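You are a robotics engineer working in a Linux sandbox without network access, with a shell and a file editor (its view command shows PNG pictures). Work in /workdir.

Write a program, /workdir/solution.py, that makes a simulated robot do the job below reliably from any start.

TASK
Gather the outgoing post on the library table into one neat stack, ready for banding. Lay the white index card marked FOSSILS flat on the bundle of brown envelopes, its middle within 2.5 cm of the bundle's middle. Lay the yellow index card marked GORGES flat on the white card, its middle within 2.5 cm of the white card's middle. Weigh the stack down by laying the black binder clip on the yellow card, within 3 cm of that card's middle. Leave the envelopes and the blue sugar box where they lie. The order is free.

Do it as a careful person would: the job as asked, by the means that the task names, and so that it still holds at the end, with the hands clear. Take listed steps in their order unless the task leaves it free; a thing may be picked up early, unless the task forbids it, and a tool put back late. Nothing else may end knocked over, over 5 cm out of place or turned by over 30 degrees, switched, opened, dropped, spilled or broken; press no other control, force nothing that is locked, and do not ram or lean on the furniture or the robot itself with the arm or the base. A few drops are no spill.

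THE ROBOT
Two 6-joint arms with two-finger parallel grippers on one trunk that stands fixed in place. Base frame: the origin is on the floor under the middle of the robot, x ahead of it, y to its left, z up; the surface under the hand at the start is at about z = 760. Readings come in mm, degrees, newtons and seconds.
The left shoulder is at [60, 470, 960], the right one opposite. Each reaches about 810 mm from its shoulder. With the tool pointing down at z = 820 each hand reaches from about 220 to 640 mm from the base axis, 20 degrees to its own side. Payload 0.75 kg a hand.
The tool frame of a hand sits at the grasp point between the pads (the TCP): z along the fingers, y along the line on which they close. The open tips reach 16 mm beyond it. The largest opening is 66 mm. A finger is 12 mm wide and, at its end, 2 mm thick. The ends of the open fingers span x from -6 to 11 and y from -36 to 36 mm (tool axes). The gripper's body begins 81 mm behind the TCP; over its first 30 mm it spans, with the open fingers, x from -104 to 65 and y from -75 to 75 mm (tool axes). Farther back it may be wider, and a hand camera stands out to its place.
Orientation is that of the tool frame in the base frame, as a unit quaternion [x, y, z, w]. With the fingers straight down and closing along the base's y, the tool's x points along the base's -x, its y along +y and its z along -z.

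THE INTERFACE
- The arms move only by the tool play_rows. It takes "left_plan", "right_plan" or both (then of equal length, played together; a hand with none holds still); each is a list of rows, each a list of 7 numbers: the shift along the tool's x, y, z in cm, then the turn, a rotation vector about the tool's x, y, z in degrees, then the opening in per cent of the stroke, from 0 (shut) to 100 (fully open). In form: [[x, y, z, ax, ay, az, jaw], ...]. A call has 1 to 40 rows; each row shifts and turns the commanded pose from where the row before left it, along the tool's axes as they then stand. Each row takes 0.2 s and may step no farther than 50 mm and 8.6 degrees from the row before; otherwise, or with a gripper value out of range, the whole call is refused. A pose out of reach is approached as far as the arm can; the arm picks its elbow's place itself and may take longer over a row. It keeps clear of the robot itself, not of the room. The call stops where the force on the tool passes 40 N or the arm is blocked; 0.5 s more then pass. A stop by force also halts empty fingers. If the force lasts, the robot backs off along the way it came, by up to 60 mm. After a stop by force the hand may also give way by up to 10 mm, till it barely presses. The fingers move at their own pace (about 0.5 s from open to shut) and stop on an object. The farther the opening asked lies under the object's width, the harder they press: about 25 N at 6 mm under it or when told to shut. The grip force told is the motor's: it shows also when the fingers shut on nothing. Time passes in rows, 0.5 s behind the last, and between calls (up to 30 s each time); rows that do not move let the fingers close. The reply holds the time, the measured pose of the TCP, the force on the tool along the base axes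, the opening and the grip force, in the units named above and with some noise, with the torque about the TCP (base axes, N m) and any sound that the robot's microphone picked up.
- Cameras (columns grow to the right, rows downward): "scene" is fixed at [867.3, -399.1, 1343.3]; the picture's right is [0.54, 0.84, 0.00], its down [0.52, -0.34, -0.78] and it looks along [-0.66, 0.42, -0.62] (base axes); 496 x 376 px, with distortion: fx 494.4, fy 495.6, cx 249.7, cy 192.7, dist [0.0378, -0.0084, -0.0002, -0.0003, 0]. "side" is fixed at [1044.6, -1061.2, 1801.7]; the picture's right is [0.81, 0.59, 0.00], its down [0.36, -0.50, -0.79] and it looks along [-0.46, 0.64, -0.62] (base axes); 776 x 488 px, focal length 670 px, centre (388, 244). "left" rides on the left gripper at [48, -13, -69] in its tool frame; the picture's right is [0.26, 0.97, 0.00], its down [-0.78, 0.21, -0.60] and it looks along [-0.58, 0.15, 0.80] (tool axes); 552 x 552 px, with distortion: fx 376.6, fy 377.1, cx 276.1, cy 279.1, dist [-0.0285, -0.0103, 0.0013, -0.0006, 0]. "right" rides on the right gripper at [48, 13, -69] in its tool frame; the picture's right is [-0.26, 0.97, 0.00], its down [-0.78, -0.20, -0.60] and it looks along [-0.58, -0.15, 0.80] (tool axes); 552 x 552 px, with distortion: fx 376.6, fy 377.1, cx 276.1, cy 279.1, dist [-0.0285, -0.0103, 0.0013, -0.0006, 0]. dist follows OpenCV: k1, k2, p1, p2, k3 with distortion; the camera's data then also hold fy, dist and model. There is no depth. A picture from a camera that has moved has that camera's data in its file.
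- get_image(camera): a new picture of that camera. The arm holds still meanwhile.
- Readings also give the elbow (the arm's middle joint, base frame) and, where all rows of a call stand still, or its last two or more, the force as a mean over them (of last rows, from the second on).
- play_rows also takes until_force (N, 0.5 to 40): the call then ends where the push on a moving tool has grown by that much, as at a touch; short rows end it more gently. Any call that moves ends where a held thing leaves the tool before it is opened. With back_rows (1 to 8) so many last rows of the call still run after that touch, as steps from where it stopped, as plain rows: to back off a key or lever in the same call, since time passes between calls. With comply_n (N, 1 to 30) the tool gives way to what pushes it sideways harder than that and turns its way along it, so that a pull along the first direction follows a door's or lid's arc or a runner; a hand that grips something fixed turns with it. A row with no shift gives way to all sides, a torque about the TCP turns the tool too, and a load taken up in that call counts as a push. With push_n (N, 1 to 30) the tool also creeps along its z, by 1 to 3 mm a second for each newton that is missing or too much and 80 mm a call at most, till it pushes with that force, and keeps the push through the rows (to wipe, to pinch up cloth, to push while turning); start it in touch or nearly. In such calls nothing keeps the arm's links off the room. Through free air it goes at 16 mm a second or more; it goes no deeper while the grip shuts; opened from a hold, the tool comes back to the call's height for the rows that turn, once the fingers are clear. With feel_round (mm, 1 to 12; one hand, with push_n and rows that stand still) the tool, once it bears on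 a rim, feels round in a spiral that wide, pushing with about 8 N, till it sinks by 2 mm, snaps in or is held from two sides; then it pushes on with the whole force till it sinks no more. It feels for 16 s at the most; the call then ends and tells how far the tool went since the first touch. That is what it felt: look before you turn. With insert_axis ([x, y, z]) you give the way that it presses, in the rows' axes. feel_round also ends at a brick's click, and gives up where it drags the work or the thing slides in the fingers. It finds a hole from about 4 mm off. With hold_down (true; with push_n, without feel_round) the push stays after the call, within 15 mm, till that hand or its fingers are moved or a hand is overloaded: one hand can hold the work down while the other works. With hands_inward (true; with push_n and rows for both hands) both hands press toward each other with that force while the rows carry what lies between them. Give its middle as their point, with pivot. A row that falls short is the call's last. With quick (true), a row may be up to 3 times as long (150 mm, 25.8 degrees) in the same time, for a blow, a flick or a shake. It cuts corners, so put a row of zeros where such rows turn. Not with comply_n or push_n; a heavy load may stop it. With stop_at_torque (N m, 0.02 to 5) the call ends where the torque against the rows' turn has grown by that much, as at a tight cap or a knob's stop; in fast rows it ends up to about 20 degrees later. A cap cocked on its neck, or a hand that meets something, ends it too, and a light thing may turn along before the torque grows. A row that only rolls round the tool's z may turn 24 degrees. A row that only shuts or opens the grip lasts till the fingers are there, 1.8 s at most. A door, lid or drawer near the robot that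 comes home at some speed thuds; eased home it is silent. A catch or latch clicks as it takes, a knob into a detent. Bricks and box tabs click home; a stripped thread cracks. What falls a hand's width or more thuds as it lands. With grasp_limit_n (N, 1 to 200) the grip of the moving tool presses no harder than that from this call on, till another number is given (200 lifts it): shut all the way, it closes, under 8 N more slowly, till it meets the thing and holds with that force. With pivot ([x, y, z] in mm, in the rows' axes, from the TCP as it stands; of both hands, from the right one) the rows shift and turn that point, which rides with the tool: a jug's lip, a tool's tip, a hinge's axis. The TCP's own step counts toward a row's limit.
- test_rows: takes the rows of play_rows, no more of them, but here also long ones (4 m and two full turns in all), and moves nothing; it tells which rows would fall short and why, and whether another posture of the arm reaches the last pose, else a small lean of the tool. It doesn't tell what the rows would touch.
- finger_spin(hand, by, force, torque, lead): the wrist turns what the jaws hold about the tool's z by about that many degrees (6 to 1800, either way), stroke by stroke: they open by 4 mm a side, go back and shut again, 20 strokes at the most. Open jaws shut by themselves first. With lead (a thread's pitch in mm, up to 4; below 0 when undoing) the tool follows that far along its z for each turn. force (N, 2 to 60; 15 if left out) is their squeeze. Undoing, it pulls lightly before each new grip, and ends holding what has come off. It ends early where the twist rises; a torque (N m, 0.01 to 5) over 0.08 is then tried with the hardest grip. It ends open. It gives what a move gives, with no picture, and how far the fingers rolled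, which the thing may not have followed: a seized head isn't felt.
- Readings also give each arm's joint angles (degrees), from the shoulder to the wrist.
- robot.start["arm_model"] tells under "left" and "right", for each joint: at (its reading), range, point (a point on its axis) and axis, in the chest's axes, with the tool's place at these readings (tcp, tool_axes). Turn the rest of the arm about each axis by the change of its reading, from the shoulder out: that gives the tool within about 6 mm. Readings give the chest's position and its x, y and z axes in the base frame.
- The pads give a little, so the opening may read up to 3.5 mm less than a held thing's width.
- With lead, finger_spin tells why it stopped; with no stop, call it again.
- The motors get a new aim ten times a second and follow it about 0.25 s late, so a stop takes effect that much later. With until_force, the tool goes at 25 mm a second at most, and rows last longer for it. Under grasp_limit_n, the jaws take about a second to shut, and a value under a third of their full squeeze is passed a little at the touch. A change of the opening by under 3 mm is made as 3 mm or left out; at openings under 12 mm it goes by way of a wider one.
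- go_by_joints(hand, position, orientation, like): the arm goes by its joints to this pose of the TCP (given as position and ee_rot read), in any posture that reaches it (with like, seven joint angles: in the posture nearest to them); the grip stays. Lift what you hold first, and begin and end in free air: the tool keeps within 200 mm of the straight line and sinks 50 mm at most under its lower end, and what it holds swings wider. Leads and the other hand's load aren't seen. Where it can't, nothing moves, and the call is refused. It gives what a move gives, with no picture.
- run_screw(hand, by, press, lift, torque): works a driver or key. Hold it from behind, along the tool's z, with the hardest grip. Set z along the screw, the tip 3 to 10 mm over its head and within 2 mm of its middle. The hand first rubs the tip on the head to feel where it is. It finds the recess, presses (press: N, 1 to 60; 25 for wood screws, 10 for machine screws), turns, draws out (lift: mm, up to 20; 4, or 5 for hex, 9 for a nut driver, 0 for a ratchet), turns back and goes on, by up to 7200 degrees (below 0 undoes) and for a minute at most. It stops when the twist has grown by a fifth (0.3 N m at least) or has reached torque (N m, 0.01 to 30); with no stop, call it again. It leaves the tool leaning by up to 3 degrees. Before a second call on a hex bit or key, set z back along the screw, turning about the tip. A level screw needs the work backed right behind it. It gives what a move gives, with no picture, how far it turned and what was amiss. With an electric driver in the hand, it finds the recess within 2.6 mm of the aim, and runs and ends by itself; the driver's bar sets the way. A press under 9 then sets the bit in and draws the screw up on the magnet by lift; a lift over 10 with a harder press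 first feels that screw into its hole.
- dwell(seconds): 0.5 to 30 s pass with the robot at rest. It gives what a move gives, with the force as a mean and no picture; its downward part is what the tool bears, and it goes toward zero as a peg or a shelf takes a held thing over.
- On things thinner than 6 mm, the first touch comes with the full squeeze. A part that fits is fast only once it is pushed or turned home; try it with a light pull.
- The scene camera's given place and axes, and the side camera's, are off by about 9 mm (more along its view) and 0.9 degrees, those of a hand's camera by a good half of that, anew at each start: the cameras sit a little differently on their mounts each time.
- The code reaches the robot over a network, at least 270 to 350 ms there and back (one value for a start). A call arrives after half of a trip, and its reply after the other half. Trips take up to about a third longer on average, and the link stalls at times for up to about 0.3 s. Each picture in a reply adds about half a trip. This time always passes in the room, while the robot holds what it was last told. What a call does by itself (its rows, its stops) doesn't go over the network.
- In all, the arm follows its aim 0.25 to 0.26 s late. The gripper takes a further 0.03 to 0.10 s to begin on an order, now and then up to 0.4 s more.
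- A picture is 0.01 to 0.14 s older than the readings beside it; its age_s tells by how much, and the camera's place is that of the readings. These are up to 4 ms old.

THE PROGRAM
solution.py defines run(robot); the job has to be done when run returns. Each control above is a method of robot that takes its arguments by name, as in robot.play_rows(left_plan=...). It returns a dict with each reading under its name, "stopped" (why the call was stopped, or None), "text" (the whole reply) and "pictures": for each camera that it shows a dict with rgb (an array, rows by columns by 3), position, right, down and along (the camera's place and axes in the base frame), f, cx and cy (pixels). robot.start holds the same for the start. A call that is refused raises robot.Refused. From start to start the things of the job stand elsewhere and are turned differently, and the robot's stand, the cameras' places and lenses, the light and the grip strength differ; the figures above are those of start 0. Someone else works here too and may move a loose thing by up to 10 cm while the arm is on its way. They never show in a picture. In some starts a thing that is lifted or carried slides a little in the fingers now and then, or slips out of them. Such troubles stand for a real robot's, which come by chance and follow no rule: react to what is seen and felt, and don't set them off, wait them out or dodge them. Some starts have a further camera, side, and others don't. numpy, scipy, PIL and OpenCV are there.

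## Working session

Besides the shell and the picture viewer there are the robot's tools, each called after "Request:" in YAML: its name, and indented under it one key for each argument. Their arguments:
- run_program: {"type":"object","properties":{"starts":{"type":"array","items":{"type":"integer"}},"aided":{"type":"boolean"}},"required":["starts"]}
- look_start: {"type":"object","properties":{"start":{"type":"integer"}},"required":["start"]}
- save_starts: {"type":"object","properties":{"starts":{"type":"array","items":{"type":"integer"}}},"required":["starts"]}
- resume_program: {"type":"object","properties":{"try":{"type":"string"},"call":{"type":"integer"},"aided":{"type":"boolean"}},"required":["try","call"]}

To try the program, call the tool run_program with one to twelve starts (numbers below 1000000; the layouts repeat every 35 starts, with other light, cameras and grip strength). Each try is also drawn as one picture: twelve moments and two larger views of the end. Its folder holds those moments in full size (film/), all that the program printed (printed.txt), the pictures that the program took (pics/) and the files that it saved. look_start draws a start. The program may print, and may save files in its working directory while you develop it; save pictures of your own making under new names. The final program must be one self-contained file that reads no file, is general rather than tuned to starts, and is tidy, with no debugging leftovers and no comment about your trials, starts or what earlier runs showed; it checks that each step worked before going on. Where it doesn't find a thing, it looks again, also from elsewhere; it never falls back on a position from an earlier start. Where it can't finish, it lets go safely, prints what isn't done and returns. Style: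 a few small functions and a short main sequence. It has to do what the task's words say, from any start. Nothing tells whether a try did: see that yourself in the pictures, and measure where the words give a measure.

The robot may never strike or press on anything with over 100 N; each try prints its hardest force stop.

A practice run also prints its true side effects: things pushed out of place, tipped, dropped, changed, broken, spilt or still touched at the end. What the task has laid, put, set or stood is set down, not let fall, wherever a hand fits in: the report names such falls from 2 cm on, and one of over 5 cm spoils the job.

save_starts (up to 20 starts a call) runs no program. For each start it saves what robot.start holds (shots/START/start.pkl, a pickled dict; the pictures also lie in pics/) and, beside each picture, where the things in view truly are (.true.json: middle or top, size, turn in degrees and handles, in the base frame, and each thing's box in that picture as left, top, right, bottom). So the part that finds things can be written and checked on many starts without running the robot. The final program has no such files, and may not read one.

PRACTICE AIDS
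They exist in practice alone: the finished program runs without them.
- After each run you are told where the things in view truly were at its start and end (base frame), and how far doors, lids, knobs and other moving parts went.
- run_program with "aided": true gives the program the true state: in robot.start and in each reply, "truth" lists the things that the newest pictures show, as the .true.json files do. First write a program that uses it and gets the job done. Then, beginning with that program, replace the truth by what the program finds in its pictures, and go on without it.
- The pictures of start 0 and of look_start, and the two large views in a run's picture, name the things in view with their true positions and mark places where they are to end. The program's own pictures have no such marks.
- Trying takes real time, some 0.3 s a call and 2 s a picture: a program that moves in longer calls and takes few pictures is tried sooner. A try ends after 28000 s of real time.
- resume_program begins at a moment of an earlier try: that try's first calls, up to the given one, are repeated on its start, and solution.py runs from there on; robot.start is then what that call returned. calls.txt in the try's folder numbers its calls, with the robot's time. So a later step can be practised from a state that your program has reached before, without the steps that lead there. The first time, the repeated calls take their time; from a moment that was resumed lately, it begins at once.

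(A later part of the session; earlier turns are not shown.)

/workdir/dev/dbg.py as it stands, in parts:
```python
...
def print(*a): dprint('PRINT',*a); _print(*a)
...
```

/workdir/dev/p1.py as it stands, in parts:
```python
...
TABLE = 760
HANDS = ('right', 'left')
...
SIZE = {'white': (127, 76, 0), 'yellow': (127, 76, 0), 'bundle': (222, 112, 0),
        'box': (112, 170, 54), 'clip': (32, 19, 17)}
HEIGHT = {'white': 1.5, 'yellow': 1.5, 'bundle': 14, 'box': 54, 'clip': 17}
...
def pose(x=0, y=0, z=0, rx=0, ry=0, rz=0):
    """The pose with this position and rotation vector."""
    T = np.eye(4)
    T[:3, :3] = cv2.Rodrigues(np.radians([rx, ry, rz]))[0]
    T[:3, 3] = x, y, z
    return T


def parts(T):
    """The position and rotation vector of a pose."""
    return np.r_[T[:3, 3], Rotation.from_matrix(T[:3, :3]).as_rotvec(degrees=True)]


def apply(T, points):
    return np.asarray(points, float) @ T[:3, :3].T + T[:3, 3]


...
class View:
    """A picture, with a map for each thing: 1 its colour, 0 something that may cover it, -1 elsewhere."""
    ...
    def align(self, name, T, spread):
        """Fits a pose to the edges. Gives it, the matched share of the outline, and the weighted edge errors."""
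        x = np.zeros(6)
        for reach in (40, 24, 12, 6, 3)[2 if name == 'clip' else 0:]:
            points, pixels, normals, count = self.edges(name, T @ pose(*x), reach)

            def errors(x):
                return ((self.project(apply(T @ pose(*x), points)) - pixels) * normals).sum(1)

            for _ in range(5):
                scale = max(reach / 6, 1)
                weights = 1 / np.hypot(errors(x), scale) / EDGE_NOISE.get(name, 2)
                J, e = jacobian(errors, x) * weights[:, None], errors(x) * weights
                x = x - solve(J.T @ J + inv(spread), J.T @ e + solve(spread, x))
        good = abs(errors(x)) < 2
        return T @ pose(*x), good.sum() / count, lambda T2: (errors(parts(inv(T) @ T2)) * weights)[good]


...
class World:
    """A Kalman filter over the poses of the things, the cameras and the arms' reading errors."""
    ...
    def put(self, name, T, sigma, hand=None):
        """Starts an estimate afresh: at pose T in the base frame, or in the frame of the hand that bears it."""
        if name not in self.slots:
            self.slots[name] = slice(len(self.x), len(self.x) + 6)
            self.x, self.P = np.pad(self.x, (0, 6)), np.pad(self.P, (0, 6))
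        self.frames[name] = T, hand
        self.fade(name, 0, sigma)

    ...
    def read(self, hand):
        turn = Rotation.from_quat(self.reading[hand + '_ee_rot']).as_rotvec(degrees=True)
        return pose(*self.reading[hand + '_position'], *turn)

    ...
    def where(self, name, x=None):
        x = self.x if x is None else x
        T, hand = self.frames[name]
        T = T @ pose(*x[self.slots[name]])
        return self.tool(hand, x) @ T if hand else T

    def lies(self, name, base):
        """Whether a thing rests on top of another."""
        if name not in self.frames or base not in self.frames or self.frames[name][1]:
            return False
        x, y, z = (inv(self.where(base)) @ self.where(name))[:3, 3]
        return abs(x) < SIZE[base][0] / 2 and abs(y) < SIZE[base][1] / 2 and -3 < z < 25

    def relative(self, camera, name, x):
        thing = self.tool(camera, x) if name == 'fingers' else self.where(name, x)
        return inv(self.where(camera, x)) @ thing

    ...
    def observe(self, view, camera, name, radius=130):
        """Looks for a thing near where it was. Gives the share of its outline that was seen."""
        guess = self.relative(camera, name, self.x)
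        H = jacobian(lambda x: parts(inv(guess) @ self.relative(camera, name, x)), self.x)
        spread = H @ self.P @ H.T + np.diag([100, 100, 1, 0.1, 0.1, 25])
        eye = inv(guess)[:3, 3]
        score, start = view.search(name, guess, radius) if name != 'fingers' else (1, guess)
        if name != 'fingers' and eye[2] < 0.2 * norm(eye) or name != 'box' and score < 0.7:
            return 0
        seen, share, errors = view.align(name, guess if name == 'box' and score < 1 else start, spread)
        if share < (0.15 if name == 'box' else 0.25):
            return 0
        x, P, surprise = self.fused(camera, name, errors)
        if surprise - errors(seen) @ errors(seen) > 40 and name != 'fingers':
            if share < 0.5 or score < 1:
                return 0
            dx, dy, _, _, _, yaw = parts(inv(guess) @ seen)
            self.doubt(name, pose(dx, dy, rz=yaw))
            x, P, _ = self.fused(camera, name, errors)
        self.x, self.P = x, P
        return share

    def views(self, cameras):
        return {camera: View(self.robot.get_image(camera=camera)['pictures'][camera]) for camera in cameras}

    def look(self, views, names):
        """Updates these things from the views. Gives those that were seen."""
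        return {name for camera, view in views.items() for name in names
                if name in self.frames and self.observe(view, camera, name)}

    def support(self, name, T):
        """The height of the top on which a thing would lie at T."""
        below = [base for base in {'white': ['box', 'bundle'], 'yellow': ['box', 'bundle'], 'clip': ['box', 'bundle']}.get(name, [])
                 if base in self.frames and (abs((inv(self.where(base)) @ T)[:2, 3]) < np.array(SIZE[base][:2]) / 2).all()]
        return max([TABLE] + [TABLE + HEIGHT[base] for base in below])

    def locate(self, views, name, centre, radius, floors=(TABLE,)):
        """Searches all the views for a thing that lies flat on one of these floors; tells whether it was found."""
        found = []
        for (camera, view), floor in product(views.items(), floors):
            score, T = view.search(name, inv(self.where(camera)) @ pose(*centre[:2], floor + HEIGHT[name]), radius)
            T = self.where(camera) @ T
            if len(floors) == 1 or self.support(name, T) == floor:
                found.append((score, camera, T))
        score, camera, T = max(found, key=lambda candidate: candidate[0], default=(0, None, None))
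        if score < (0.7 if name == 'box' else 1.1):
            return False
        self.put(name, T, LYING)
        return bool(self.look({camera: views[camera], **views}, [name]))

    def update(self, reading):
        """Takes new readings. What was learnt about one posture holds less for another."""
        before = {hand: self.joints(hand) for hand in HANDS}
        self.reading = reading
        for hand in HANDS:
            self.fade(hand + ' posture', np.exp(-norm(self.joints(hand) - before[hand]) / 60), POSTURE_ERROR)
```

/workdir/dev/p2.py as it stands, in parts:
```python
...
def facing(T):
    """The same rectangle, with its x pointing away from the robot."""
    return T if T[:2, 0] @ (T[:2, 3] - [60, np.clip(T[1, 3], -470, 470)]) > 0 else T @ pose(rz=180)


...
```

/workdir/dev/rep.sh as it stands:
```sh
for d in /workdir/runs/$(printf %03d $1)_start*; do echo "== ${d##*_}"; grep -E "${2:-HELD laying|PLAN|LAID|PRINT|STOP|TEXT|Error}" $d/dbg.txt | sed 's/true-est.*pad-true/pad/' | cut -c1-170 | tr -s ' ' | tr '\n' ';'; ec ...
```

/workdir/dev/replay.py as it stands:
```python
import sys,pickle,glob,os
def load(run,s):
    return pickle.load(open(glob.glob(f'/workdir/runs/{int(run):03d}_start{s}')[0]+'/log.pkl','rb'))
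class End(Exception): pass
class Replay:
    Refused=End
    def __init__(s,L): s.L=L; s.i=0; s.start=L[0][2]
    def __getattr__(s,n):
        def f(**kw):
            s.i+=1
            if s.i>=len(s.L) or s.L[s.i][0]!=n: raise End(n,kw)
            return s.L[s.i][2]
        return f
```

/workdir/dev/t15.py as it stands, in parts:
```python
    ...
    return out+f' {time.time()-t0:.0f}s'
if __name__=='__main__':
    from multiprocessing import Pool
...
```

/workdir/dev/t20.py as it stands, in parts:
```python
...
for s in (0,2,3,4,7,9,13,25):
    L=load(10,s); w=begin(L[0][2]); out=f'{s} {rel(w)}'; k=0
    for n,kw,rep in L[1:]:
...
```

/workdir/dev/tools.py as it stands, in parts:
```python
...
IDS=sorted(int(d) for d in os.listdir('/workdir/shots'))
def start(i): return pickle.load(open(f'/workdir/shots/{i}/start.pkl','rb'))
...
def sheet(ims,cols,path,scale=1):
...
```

```bash
cd /workdir/runs
echo ==4; sed -n '/> lay_card yellow/,$p' 012_start4/dbg.txt | grep -v TRUE | cut -c1-250 | head -48; echo ==13; grep -v TRUE 012_start13/dbg.txt | cut -c1-230 | head -14;  echo ==2; sed -n '/> take_clip/,$p' 012_start2/dbg.txt | cut -c1-230 | head -18
```

```text
==4
> lay_card yellow white
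  PLANLAY (-180, 30)
  reach#38 right [ 362.  -231.2  904.3] err[-0.1 -0.6  1.4 -0.4 -0.1 -0.2] q[  14   30  102 -129  -92  151]
  look#41 sc.bu7 sc.wh9 sc.ye5 si.bu4 si.wh5 si.ye0 le.bu5 le.wh9 le.ye8 | bu(351,-180,773;-46) wh(350,-181,777;-89) ye(347,-181,874;91) | dTCP
  reach#43 right [ 365.  -233.4  850.8] err[ 0.7 -0.1 -1.   0.  -0.1 -0.2] q[  13   37  102 -128  -88  144]
  look#46 sc.bu8 sc.wh5 sc.ye8 si.bu0 si.wh3 si.ye0 le.bu5 le.wh5! le.ye8 | bu(351,-180,772;-46) wh(280,-289,778;-88) ye(352,-181,822;90) | dTCP
  PLANLAY (-180, 30)
  reach#49 right [ 296.1 -342.2  903.3] err[ 0.8 -0.8 -2.5 -0.3  0.3  0.1] q[   0   20  120 -141  -94  136]
  look#52 sc.bu8 sc.wh9! sc.ye4 si.bu0 si.wh5 si.ye0 le.bu5 le.wh9 le.ye8 | bu(351,-180,772;-46) wh(350,-181,777;-89) ye(282,-291,873;92) | dTCP
  PLANLAY (-180, 30)
  reach#53 right [ 362.7 -235.5  906. ] err[-0.8 -1.2  0.2 -0.2 -0.3  0.1] q[  14   30  101 -130  -92  150]
  look#56 sc.bu7 sc.wh9 sc.ye5 si.bu4 si.wh5 si.ye0 le.bu6 le.wh8 le.ye8 | bu(351,-180,772;-46) wh(350,-181,777;-89) ye(349,-184,876;91) | dTCP
  reach#57 right [ 364.2 -233.4  852. ] err[ 0.7  0.7 -0.7  0.   0.1 -0.3] q[  14   37  101 -129  -88  144]
  look#60 sc.bu8 sc.wh6 sc.ye8 si.bu0 si.wh3 si.ye0 le.bu5 le.wh0 le.ye8 | bu(351,-180,772;-46) wh(350,-181,777;-89) ye(351,-181,822;91) | dTCP
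  reach#61 right [ 363.9 -235.3  840.7] err[-0.1 -1.1 -0.3 -0.1  0.   0.2] q[  14   38  101 -130  -87  143]
  HELD laying yellow gap 1.9 true-est [-2.9  1.  -2.3] pad in est card [-49.6  -0.8  -0.6] pad-true [-46.7  -1.8   1.7]
  grip#62 right 15 gap 9.9 at [ 364.3 -235.5  840.2]
  LAID yellow off [0. 0. 0.] pitch 33
> survey yellow
  look#68 sc.bu8 sc.bo6 sc.wh0 sc.ye9 si.bu3 si.bo5 si.wh0 si.ye6 ri.bu7 ri.bo3 ri.wh0 ri.ye9 le.bu6 le.bo3 le.wh0 le.ye9 | bu(351,-180,772;-46) bo(485,83,814;0) wh(350,-181,777;-89) ye(350,-182,779;91) | dTCP r[ 0.5  2.9 -2. ]
> survey clip
  look#72 sc.bu8 sc.bo6 sc.wh0 sc.ye9 si.bu3 si.bo5 si.wh0 si.ye6 ri.bu7 ri.bo3 ri.wh0 ri.ye9 le.bu6 le.bo3 le.wh0 le.ye9 | bu(351,-180,772;-46) bo(485,84,814;0) wh(350,-181,777;-89) ye(350,-182,779;91) | dTCP
  look#72 le.cl9 sc.cl6 si.cl9 ri.cl6 | cl(384,34,777;63) | dTCP
> take_clip
> plan_clip
  PLAN right [ 0.  -0.3 -1. ] 100
  travel#74 right [360.4  44.4 847.3] err[ 0.3 -1.5 -3.8 -0.1 -0.1 -0.4] q[ 65  63  28 -19  88 -87]
  look#75 ri.bu0 ri.bo0 ri.cl9 | bu(350,-180,772;-46) bo(484,84,814;0) cl(381,36,776;58) | dTCP
  reach#76 right [366.6  44.5 806.8] err[-1.2  0.2 -0.8  0.3  0.1  0. ] q[ 65  68  25 -18  86 -82]
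  look#77 ri.bu0 ri.bo0 ri.cl8 | bu(350,-180,772;-46) bo(484,84,814;0) cl(380,36,776;58) | dTCP
  reach#80 right [370.5  40.  775.9] err[-3.  -0.6 -2.7 -0.4  0.2  0.2] q[ 64  70  27 -19  83 -82]
  grip#81 right 0 gap 30.8 at [373.2  39.9 776. ]
  HELD taken clip gap 30.8 true-est [-3.5 10.6 -5.3] pad in est card [ -0.   0. -12.] pad-true [  3.5 -10.6  -6.7]
> set_clip
PRINT the clip cannot be set down
> let_go
  grip#84 right 100 gap 65.7 at [379.5  39.1 824.3]
> let_go
> survey clip
  look#89 sc.bu8 sc.bo6 sc.wh0 sc.ye9 sc.cl6 si.bu8 si.bo6 si.wh0 si.ye9 si.cl9! ri.bu0 ri.bo0 ri.wh0 ri.ye0 ri.cl4 le.bu0 le.bo1 le.wh0 le.ye0 le.cl8! | bu(349,-181,772;-46) bo(484,83,814;-0) wh(349,-182,777;-89) ye(349,-183,779;91) cl(382,22,760;44
> take_clip
> plan_clip
PRINT no arm can take the clip and set it down
> let_go
> let_go
> survey clip
  look#93 sc.bu9 sc.bo6 sc.wh0 sc.ye9 sc.cl6! si.bu7 si.bo5 si.wh0 si.ye9 si.cl9! ri.bu0 ri.bo0 ri.wh0 ri.ye0 ri.cl4 le.bu0 le.bo1 le.wh0 le.ye0 le.cl9! | bu(349,-181,772;-46) bo(483,82,814;-0) wh(349,-182,777;-89) ye(349,-183,779;91) cl(382,22,760;4
> take_clip
==13
  look#0 si.ye9 sc.ye9 ri.ye5 le.ye0 | ye(422,25,816;-0) | dTCP r[ 7.2 -1.9 -1.4]
  look#0 si.wh8 sc.wh8 ri.wh0 le.wh0 | wh(421,114,816;1) | dTCP
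  look#0 si.bu9 sc.bu9 ri.bu9 le.bu0 | bu(345,-193,774;9) | dTCP r[-2.3 -0.5 -0.5]
  look#0 si.bo2 sc.bo0 ri.bo0 le.bo2 | bo(450,62,814;-2) | dTCP l[-3.5 -4.7 -0.1]
> take_card white bundle
> plan_card white bundle
  PLAN right (40, 0, 24, -1) overhang 37.2
  travel#1 left [ 300.5  401.  1078.4] err[ 0.5  1.  -1.6  0.2  0.4 -0. ] q[ -17  -21  119   41   93 -104]
  travel#2 right [343.9  74.7 898.2] err[ 0.2 -0.5 -3.3 -0.3  0.2  0.4] q[ 68  33  97  57 -27  58]
  look#3 ri.ye7 ri.wh6 ri.bo0 ri.bu0 | ye(424,27,816;-0) wh(424,116,816;0) bo(452,66,814;-2) bu(347,-188,774;9) | dTCP r[ 2.  -5.1 -0.4] l[-0.4  1.3 -1.1]
  reach#4 right [362.4  94.1 840.2] err[ 0.2 -1.5 -1.7 -0.1  0.2 -0.3] q[ 67  45  88  54 -28  62]
  look#5 ri.ye6 ri.wh7 ri.bo0 ri.bu0 | ye(423,27,816;0) wh(423,117,816;0) bo(451,66,814;-2) bu(347,-188,774;9) | dTCP
  reach#8 right [388.2 108.5 832.8] err[-0.6  0.9  0.9  0.1  0.   0.2] q[ 65  49  81  55 -25  60]
  HELD taken white gap 2.2 true-est [ 2.8  7.3 -1.7] pad in est card [-41.5   0.   -0.8] pad-true [-44.3  -7.3   1. ]
==2
> take_clip
> plan_clip
  PLAN right [ 0.  0. -1.] 100
  travel#56 right [313.7  29.3 850.9] err[-1.  -1.2 -4.4 -0.5 -0.3 -0.4] q[ 62  50  50   0  82 -36]
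  look#57 ri.bu0 ri.bo0 ri.cl8 | bu(371,-112,773;-8) bo(433,137,814;-3) cl(317,25,777;12) | dTCP
      TRUE binder clip [295  90 768] -168 tilt 0
  reach#58 right [315.5  28.7 808.9] err[-0.9  0.2 -1.4 -0.1  0.3  0.4] q[ 61  52  53   0  76 -37]
  look#59 ri.bu0 ri.bo0 ri.cl8 | bu(371,-112,773;-8) bo(433,137,814;-3) cl(294,105,777;12) | dTCP
PRINT the clip is not where it was
> let_go
> let_go
> survey clip
  look#64 sc.bu6 sc.bo4 sc.wh0 sc.ye8 sc.cl9 si.bu9 si.bo4 si.wh0 si.ye9 si.cl7 ri.bu0 ri.bo1 ri.wh0 ri.ye0 ri.cl8 le.bu7 le.bo0 le.wh0 le.ye8 le.cl7 | bu(371,-112,773;-8) bo(433,138,814;-3) wh(373,-113,777;13) ye(373,-114,779;13)
> take_clip
> plan_clip
  PLAN right [ 0.   0.3 -1. ] 100
  travel#65 right [297.3  86.  847.2] err[ 0.9 -1.7 -5.7 -0.7 -0.  -0.2] q[ 62  51  49  10  70 -39]
  look#66 ri.bu0 ri.bo0 ri.cl7 | bu(371,-112,773;-8) bo(433,138,814;-3) cl(292,106,776;12) | dTCP
```

```bash
cd /workdir/dev; export OMP_NUM_THREADS=1 OPENBLAS_NUM_THREADS=1; ls ../runs/012_start4/pics | grep png | tr '\n' ' '; sed -n '/> take_card yellow/,/> lay_card yellow/p' ../runs/012_start25/dbg.txt | cut -c1-200
cat > t22.py <<'EOF'
from tools import *
from replay import load
exec(open('p1.py').read())
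ims=[]
L=load(12,4); p=L[46][2]['pictures']['left']; v=View(p); ims+=[p['rgb'],np.uint8(127*(v.maps['white']+1))]
L=load(12,13)
for c in ('side','scene'):
    p=L[0][2]['pictures'][c]; v=View(p); a,b=p['rgb'],np.uint8(127*(v.maps['box']+1))
    if c=='side': a,b=a[:,112:664],b[:,112:664]
    ims+=[a,b]
sheet(ims,3,'/tmp/a.png',0.8)
EOF
python3 t22.py
```

```text
000_left.png 000_right.png 000_scene.png 000_side.png 004_right.png 008_right.png 018_scene.png 019_side.png 020_left.png 023_scene.png 024_side.png 025_left.png 031_scene.png 032_side.png 033_right.png 034_left.png 037_right.png 039_right.png 047_scene.png 048_side.png 049_left.png 052_scene.png 053_side.png 054_left.png 059_scene.png 060_side.png 061_left.png 063_scene.png 064_side.png 065_left.png 067_scene.png 068_side.png 069_left.png 075_scene.png 076_side.png 077_right.png 078_left.png 079_scene.png 080_side.png 081_right.png 082_left.png 086_right.png 089_right.png 100_scene.png 101_side.png 102_right.png 103_left.png 104_scene.png 105_side.png 106_right.png 107_left.png 108_scene.png 109_side.png 110_right.png 111_left.png > take_card yellow white
> plan_card yellow white
  PLAN right (55, 0, 24, -1) overhang 17.5
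  travel#26 right [278.8 -38.8 896.7] err[-0.2 -1.7 -3.2 -0.4  0.6  0. ] q[ 66  16 132   5 -37  99]
  look#27 ri.ye7 ri.wh0 ri.bo3 ri.bu0 | ye(358,4,816;-1) wh(331,-181,777;57) bo(370,55,814;-2) bu(332,-178,773;59) | dTCP r[ 0.3 -1.2 -1.1]
  reach#29 right [289.6 -16.4 840.2] err[-0.5  1.3  0.2  0.4  0.   0.3] q[ 66  29 126   3 -46 101]
  look#30 ri.ye7 ri.wh0 ri.bo2 ri.bu0 | ye(358,4,816;-1) wh(331,-180,777;57) bo(370,55,814;-3) bu(332,-178,773;59) | dTCP
  reach#31 right [316.   -2.8 830. ] err[-1.2  0.4  0.1  0.   0.2 -0.1] q[ 63  33 120   0 -43 102]
      TRUE index card [372   5 840] 0 tilt 23
      TRUE index card [371   6 867] 0 tilt 23
  HELD taken yellow gap 1.9 true-est [6.7 0.8 2.3] pad in est card [-52.   -0.   -0.7] pad-true [-58.7  -0.8  -3.1]
> lay_card yellow white
```

View /tmp/a.png

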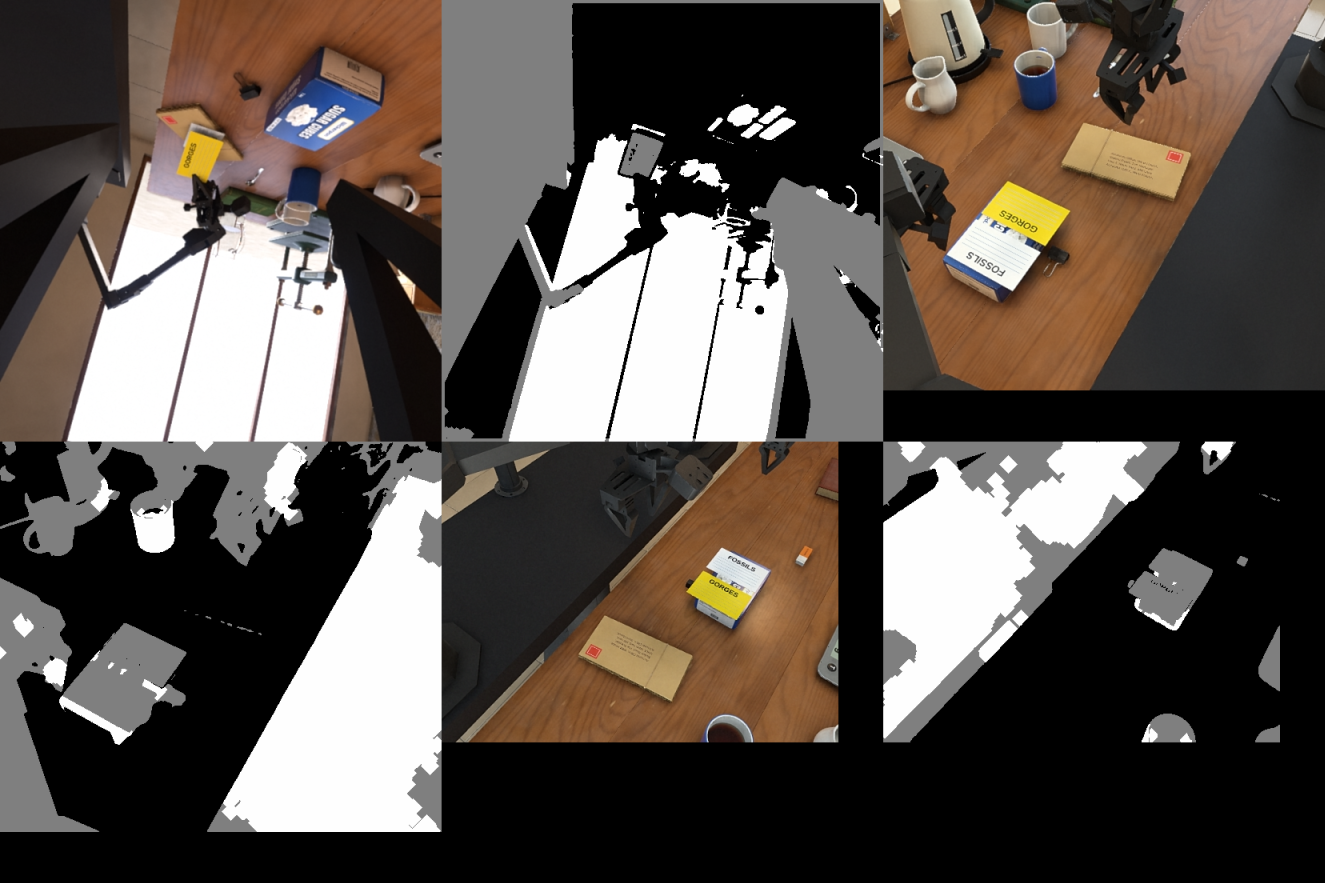

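```bash
cd /workdir/dev; export OMP_NUM_THREADS=1 OPENBLAS_NUM_THREADS=1
python3 - <<'EOF'
s=open('p1.py').read()
a=s.index("    def support(self"); b=s.index("    def locate(self")
s=s[:a]+s[b:]
a=s.index("    def lies(self"); b=s.index("    def relative(self")
s=s[:a]+'''    def covers(self, base, point):
        return base in self.frames and all(abs(apply(inv(self.where(base)), point)[:2]) < np.array(SIZE[base][:2]) / 2)

    def floor(self, point):
        """The height of what lies under a point: the box, the bundle or the table."""
        return TABLE + max([0] + [HEIGHT[base] for base in ('box', 'bundle') if self.covers(base, point)])

    def rests(self, name, T):
        """Whether a thing at pose T would be borne by what is under it."""
        return name in ('box', 'bundle') or abs(T[2, 3] - HEIGHT[name] - self.floor(T[:3, 3])) < 7

    def lies(self, name, base):
        """Whether a thing rests on top of another."""
        return (name in self.frames and not self.frames[name][1] and self.covers(base, self.where(name)[:3, 3])
                and -3 < self.where(name)[2, 3] - self.where(base)[2, 3] < 25)

'''+s[b:]
s=s.replace("""            if share < 0.5 or score < 1:
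                return 0
""","""            if share < 0.6 or score < 1.1 or not (self.frames[name][1] or self.rests(name, self.where(camera) @ seen)):
                return 0
""")
s=s.replace("            if len(floors) == 1 or self.support(name, T) == floor:","            if len(floors) == 1 or self.rests(name, T):")
s=s.replace("        if score < (0.7 if name == 'box' else 1.1):","        if score < 1.1:")
s=s.replace("[2 if name == 'clip' else 0:]","[2 if name in ('clip', 'box') else 0:]")
s=s.replace("guess if name == 'box' and score < 1 else start","guess if name == 'box' and score < 1.1 else start")
open('p1.py','w').write(s)
EOF
cat > t19.py <<'EOF'
import sys
from tools import *
from replay import load
exec(open('p1.py').read()+open('p2.py').read())
np.set_printoptions(suppress=True,linewidth=200,precision=1)
class R: pass
def rel(w): return parts(inv(facing(w.where('yellow')))@facing(w.where('box')))[[0,1,5]]-[13,55,0]
def begin(st):
    r=R(); r.start=st; w=World(r)
    views={c:View(p) for c,p in st['pictures'].items()}
    for h in HANDS: w.observe(views[h],h,'fingers')
    w.locate(views,'yellow',(400,-200),900,[814])
    for n,rad,f in (('white',200,814),('bundle',450,760)): w.locate(views,n,w.where('yellow')[:3,3],rad,[f])
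    T=facing(w.where('yellow')); T[:3,3]=(w.where('white')+w.where('yellow'))[:3,3]/2
    w.put('box',T@pose(10,0,-1.5),(10,10,.5,.2,.2,3)); w.look(views,['box'])
    return w
if __name__=='__main__':
  for run,s in [(12,s) for s in (2,4,7,12,13,25)]+[(11,s) for s in (0,3,9)]:
    L=load(run,s); w=begin(L[0][2]); out=f'{s} {rel(w)}'; k=0
    for n,kw,rep in L[1:]:
        if n=='get_image':
            c=kw['camera']; seen=w.look({c:View(rep['pictures'][c])},['yellow','white','box']); out+=f' {len(seen)}{rel(w)}'; k+=1
            if k==2: break
        else: w.update(rep)
    print(out)
  E=np.array([rel(begin(start(i))) for i in IDS]); print(E.mean(0),E.std(0),E.min(0),E.max(0))
EOF
python3 t19.py
```

```text
2 [-2.3 -4.1  0.2] 3[-0.9 -4.2 -0.3] 3[-0.8 -4.3 -0.2]
4 [-3.2 -1.7  0.7] 3[-0.4 -3.  -0.1] 3[-0.3 -3.2 -0.1]
7 [-4.4 -7.  -0.2] 3[-3.9 -2.8 -0.3] 3[-3.6 -2.7  0. ]
12 [ -3.9 -10.6  -0.2] 1[ -3.9 -11.3  -0.4] 3[-3.6 -6.3 -1.5]
13 [-1.9 -2.6  0.1] 3[-0.2 -4.  -0.4] 3[-0.3 -4.1 -0.3]
25 [-2.  -2.9 -0.5] 3[-1.1 -3.  -0.6] 3[-0.6 -3.  -0.4]
0 [-0.9 -2.5  0.4] 3[-0.2 -3.5  0.1] 3[-0.1 -3.8 -0. ]
3 [-2.1 -3.5  0.5] 3[-0.8 -3.7  0.2] 3[-0.2 -3.7 -0. ]
9 [-2.1 -3.9 -0.1] 3[-0.6 -3.7 -0.4] 3[-0.6 -3.9 -0.3]
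[-2.8 -4.4  0.1] [1.5 3.6 0.6] [ -8.1 -22.   -1.7] [-0.9 -1.5  1.2]
```

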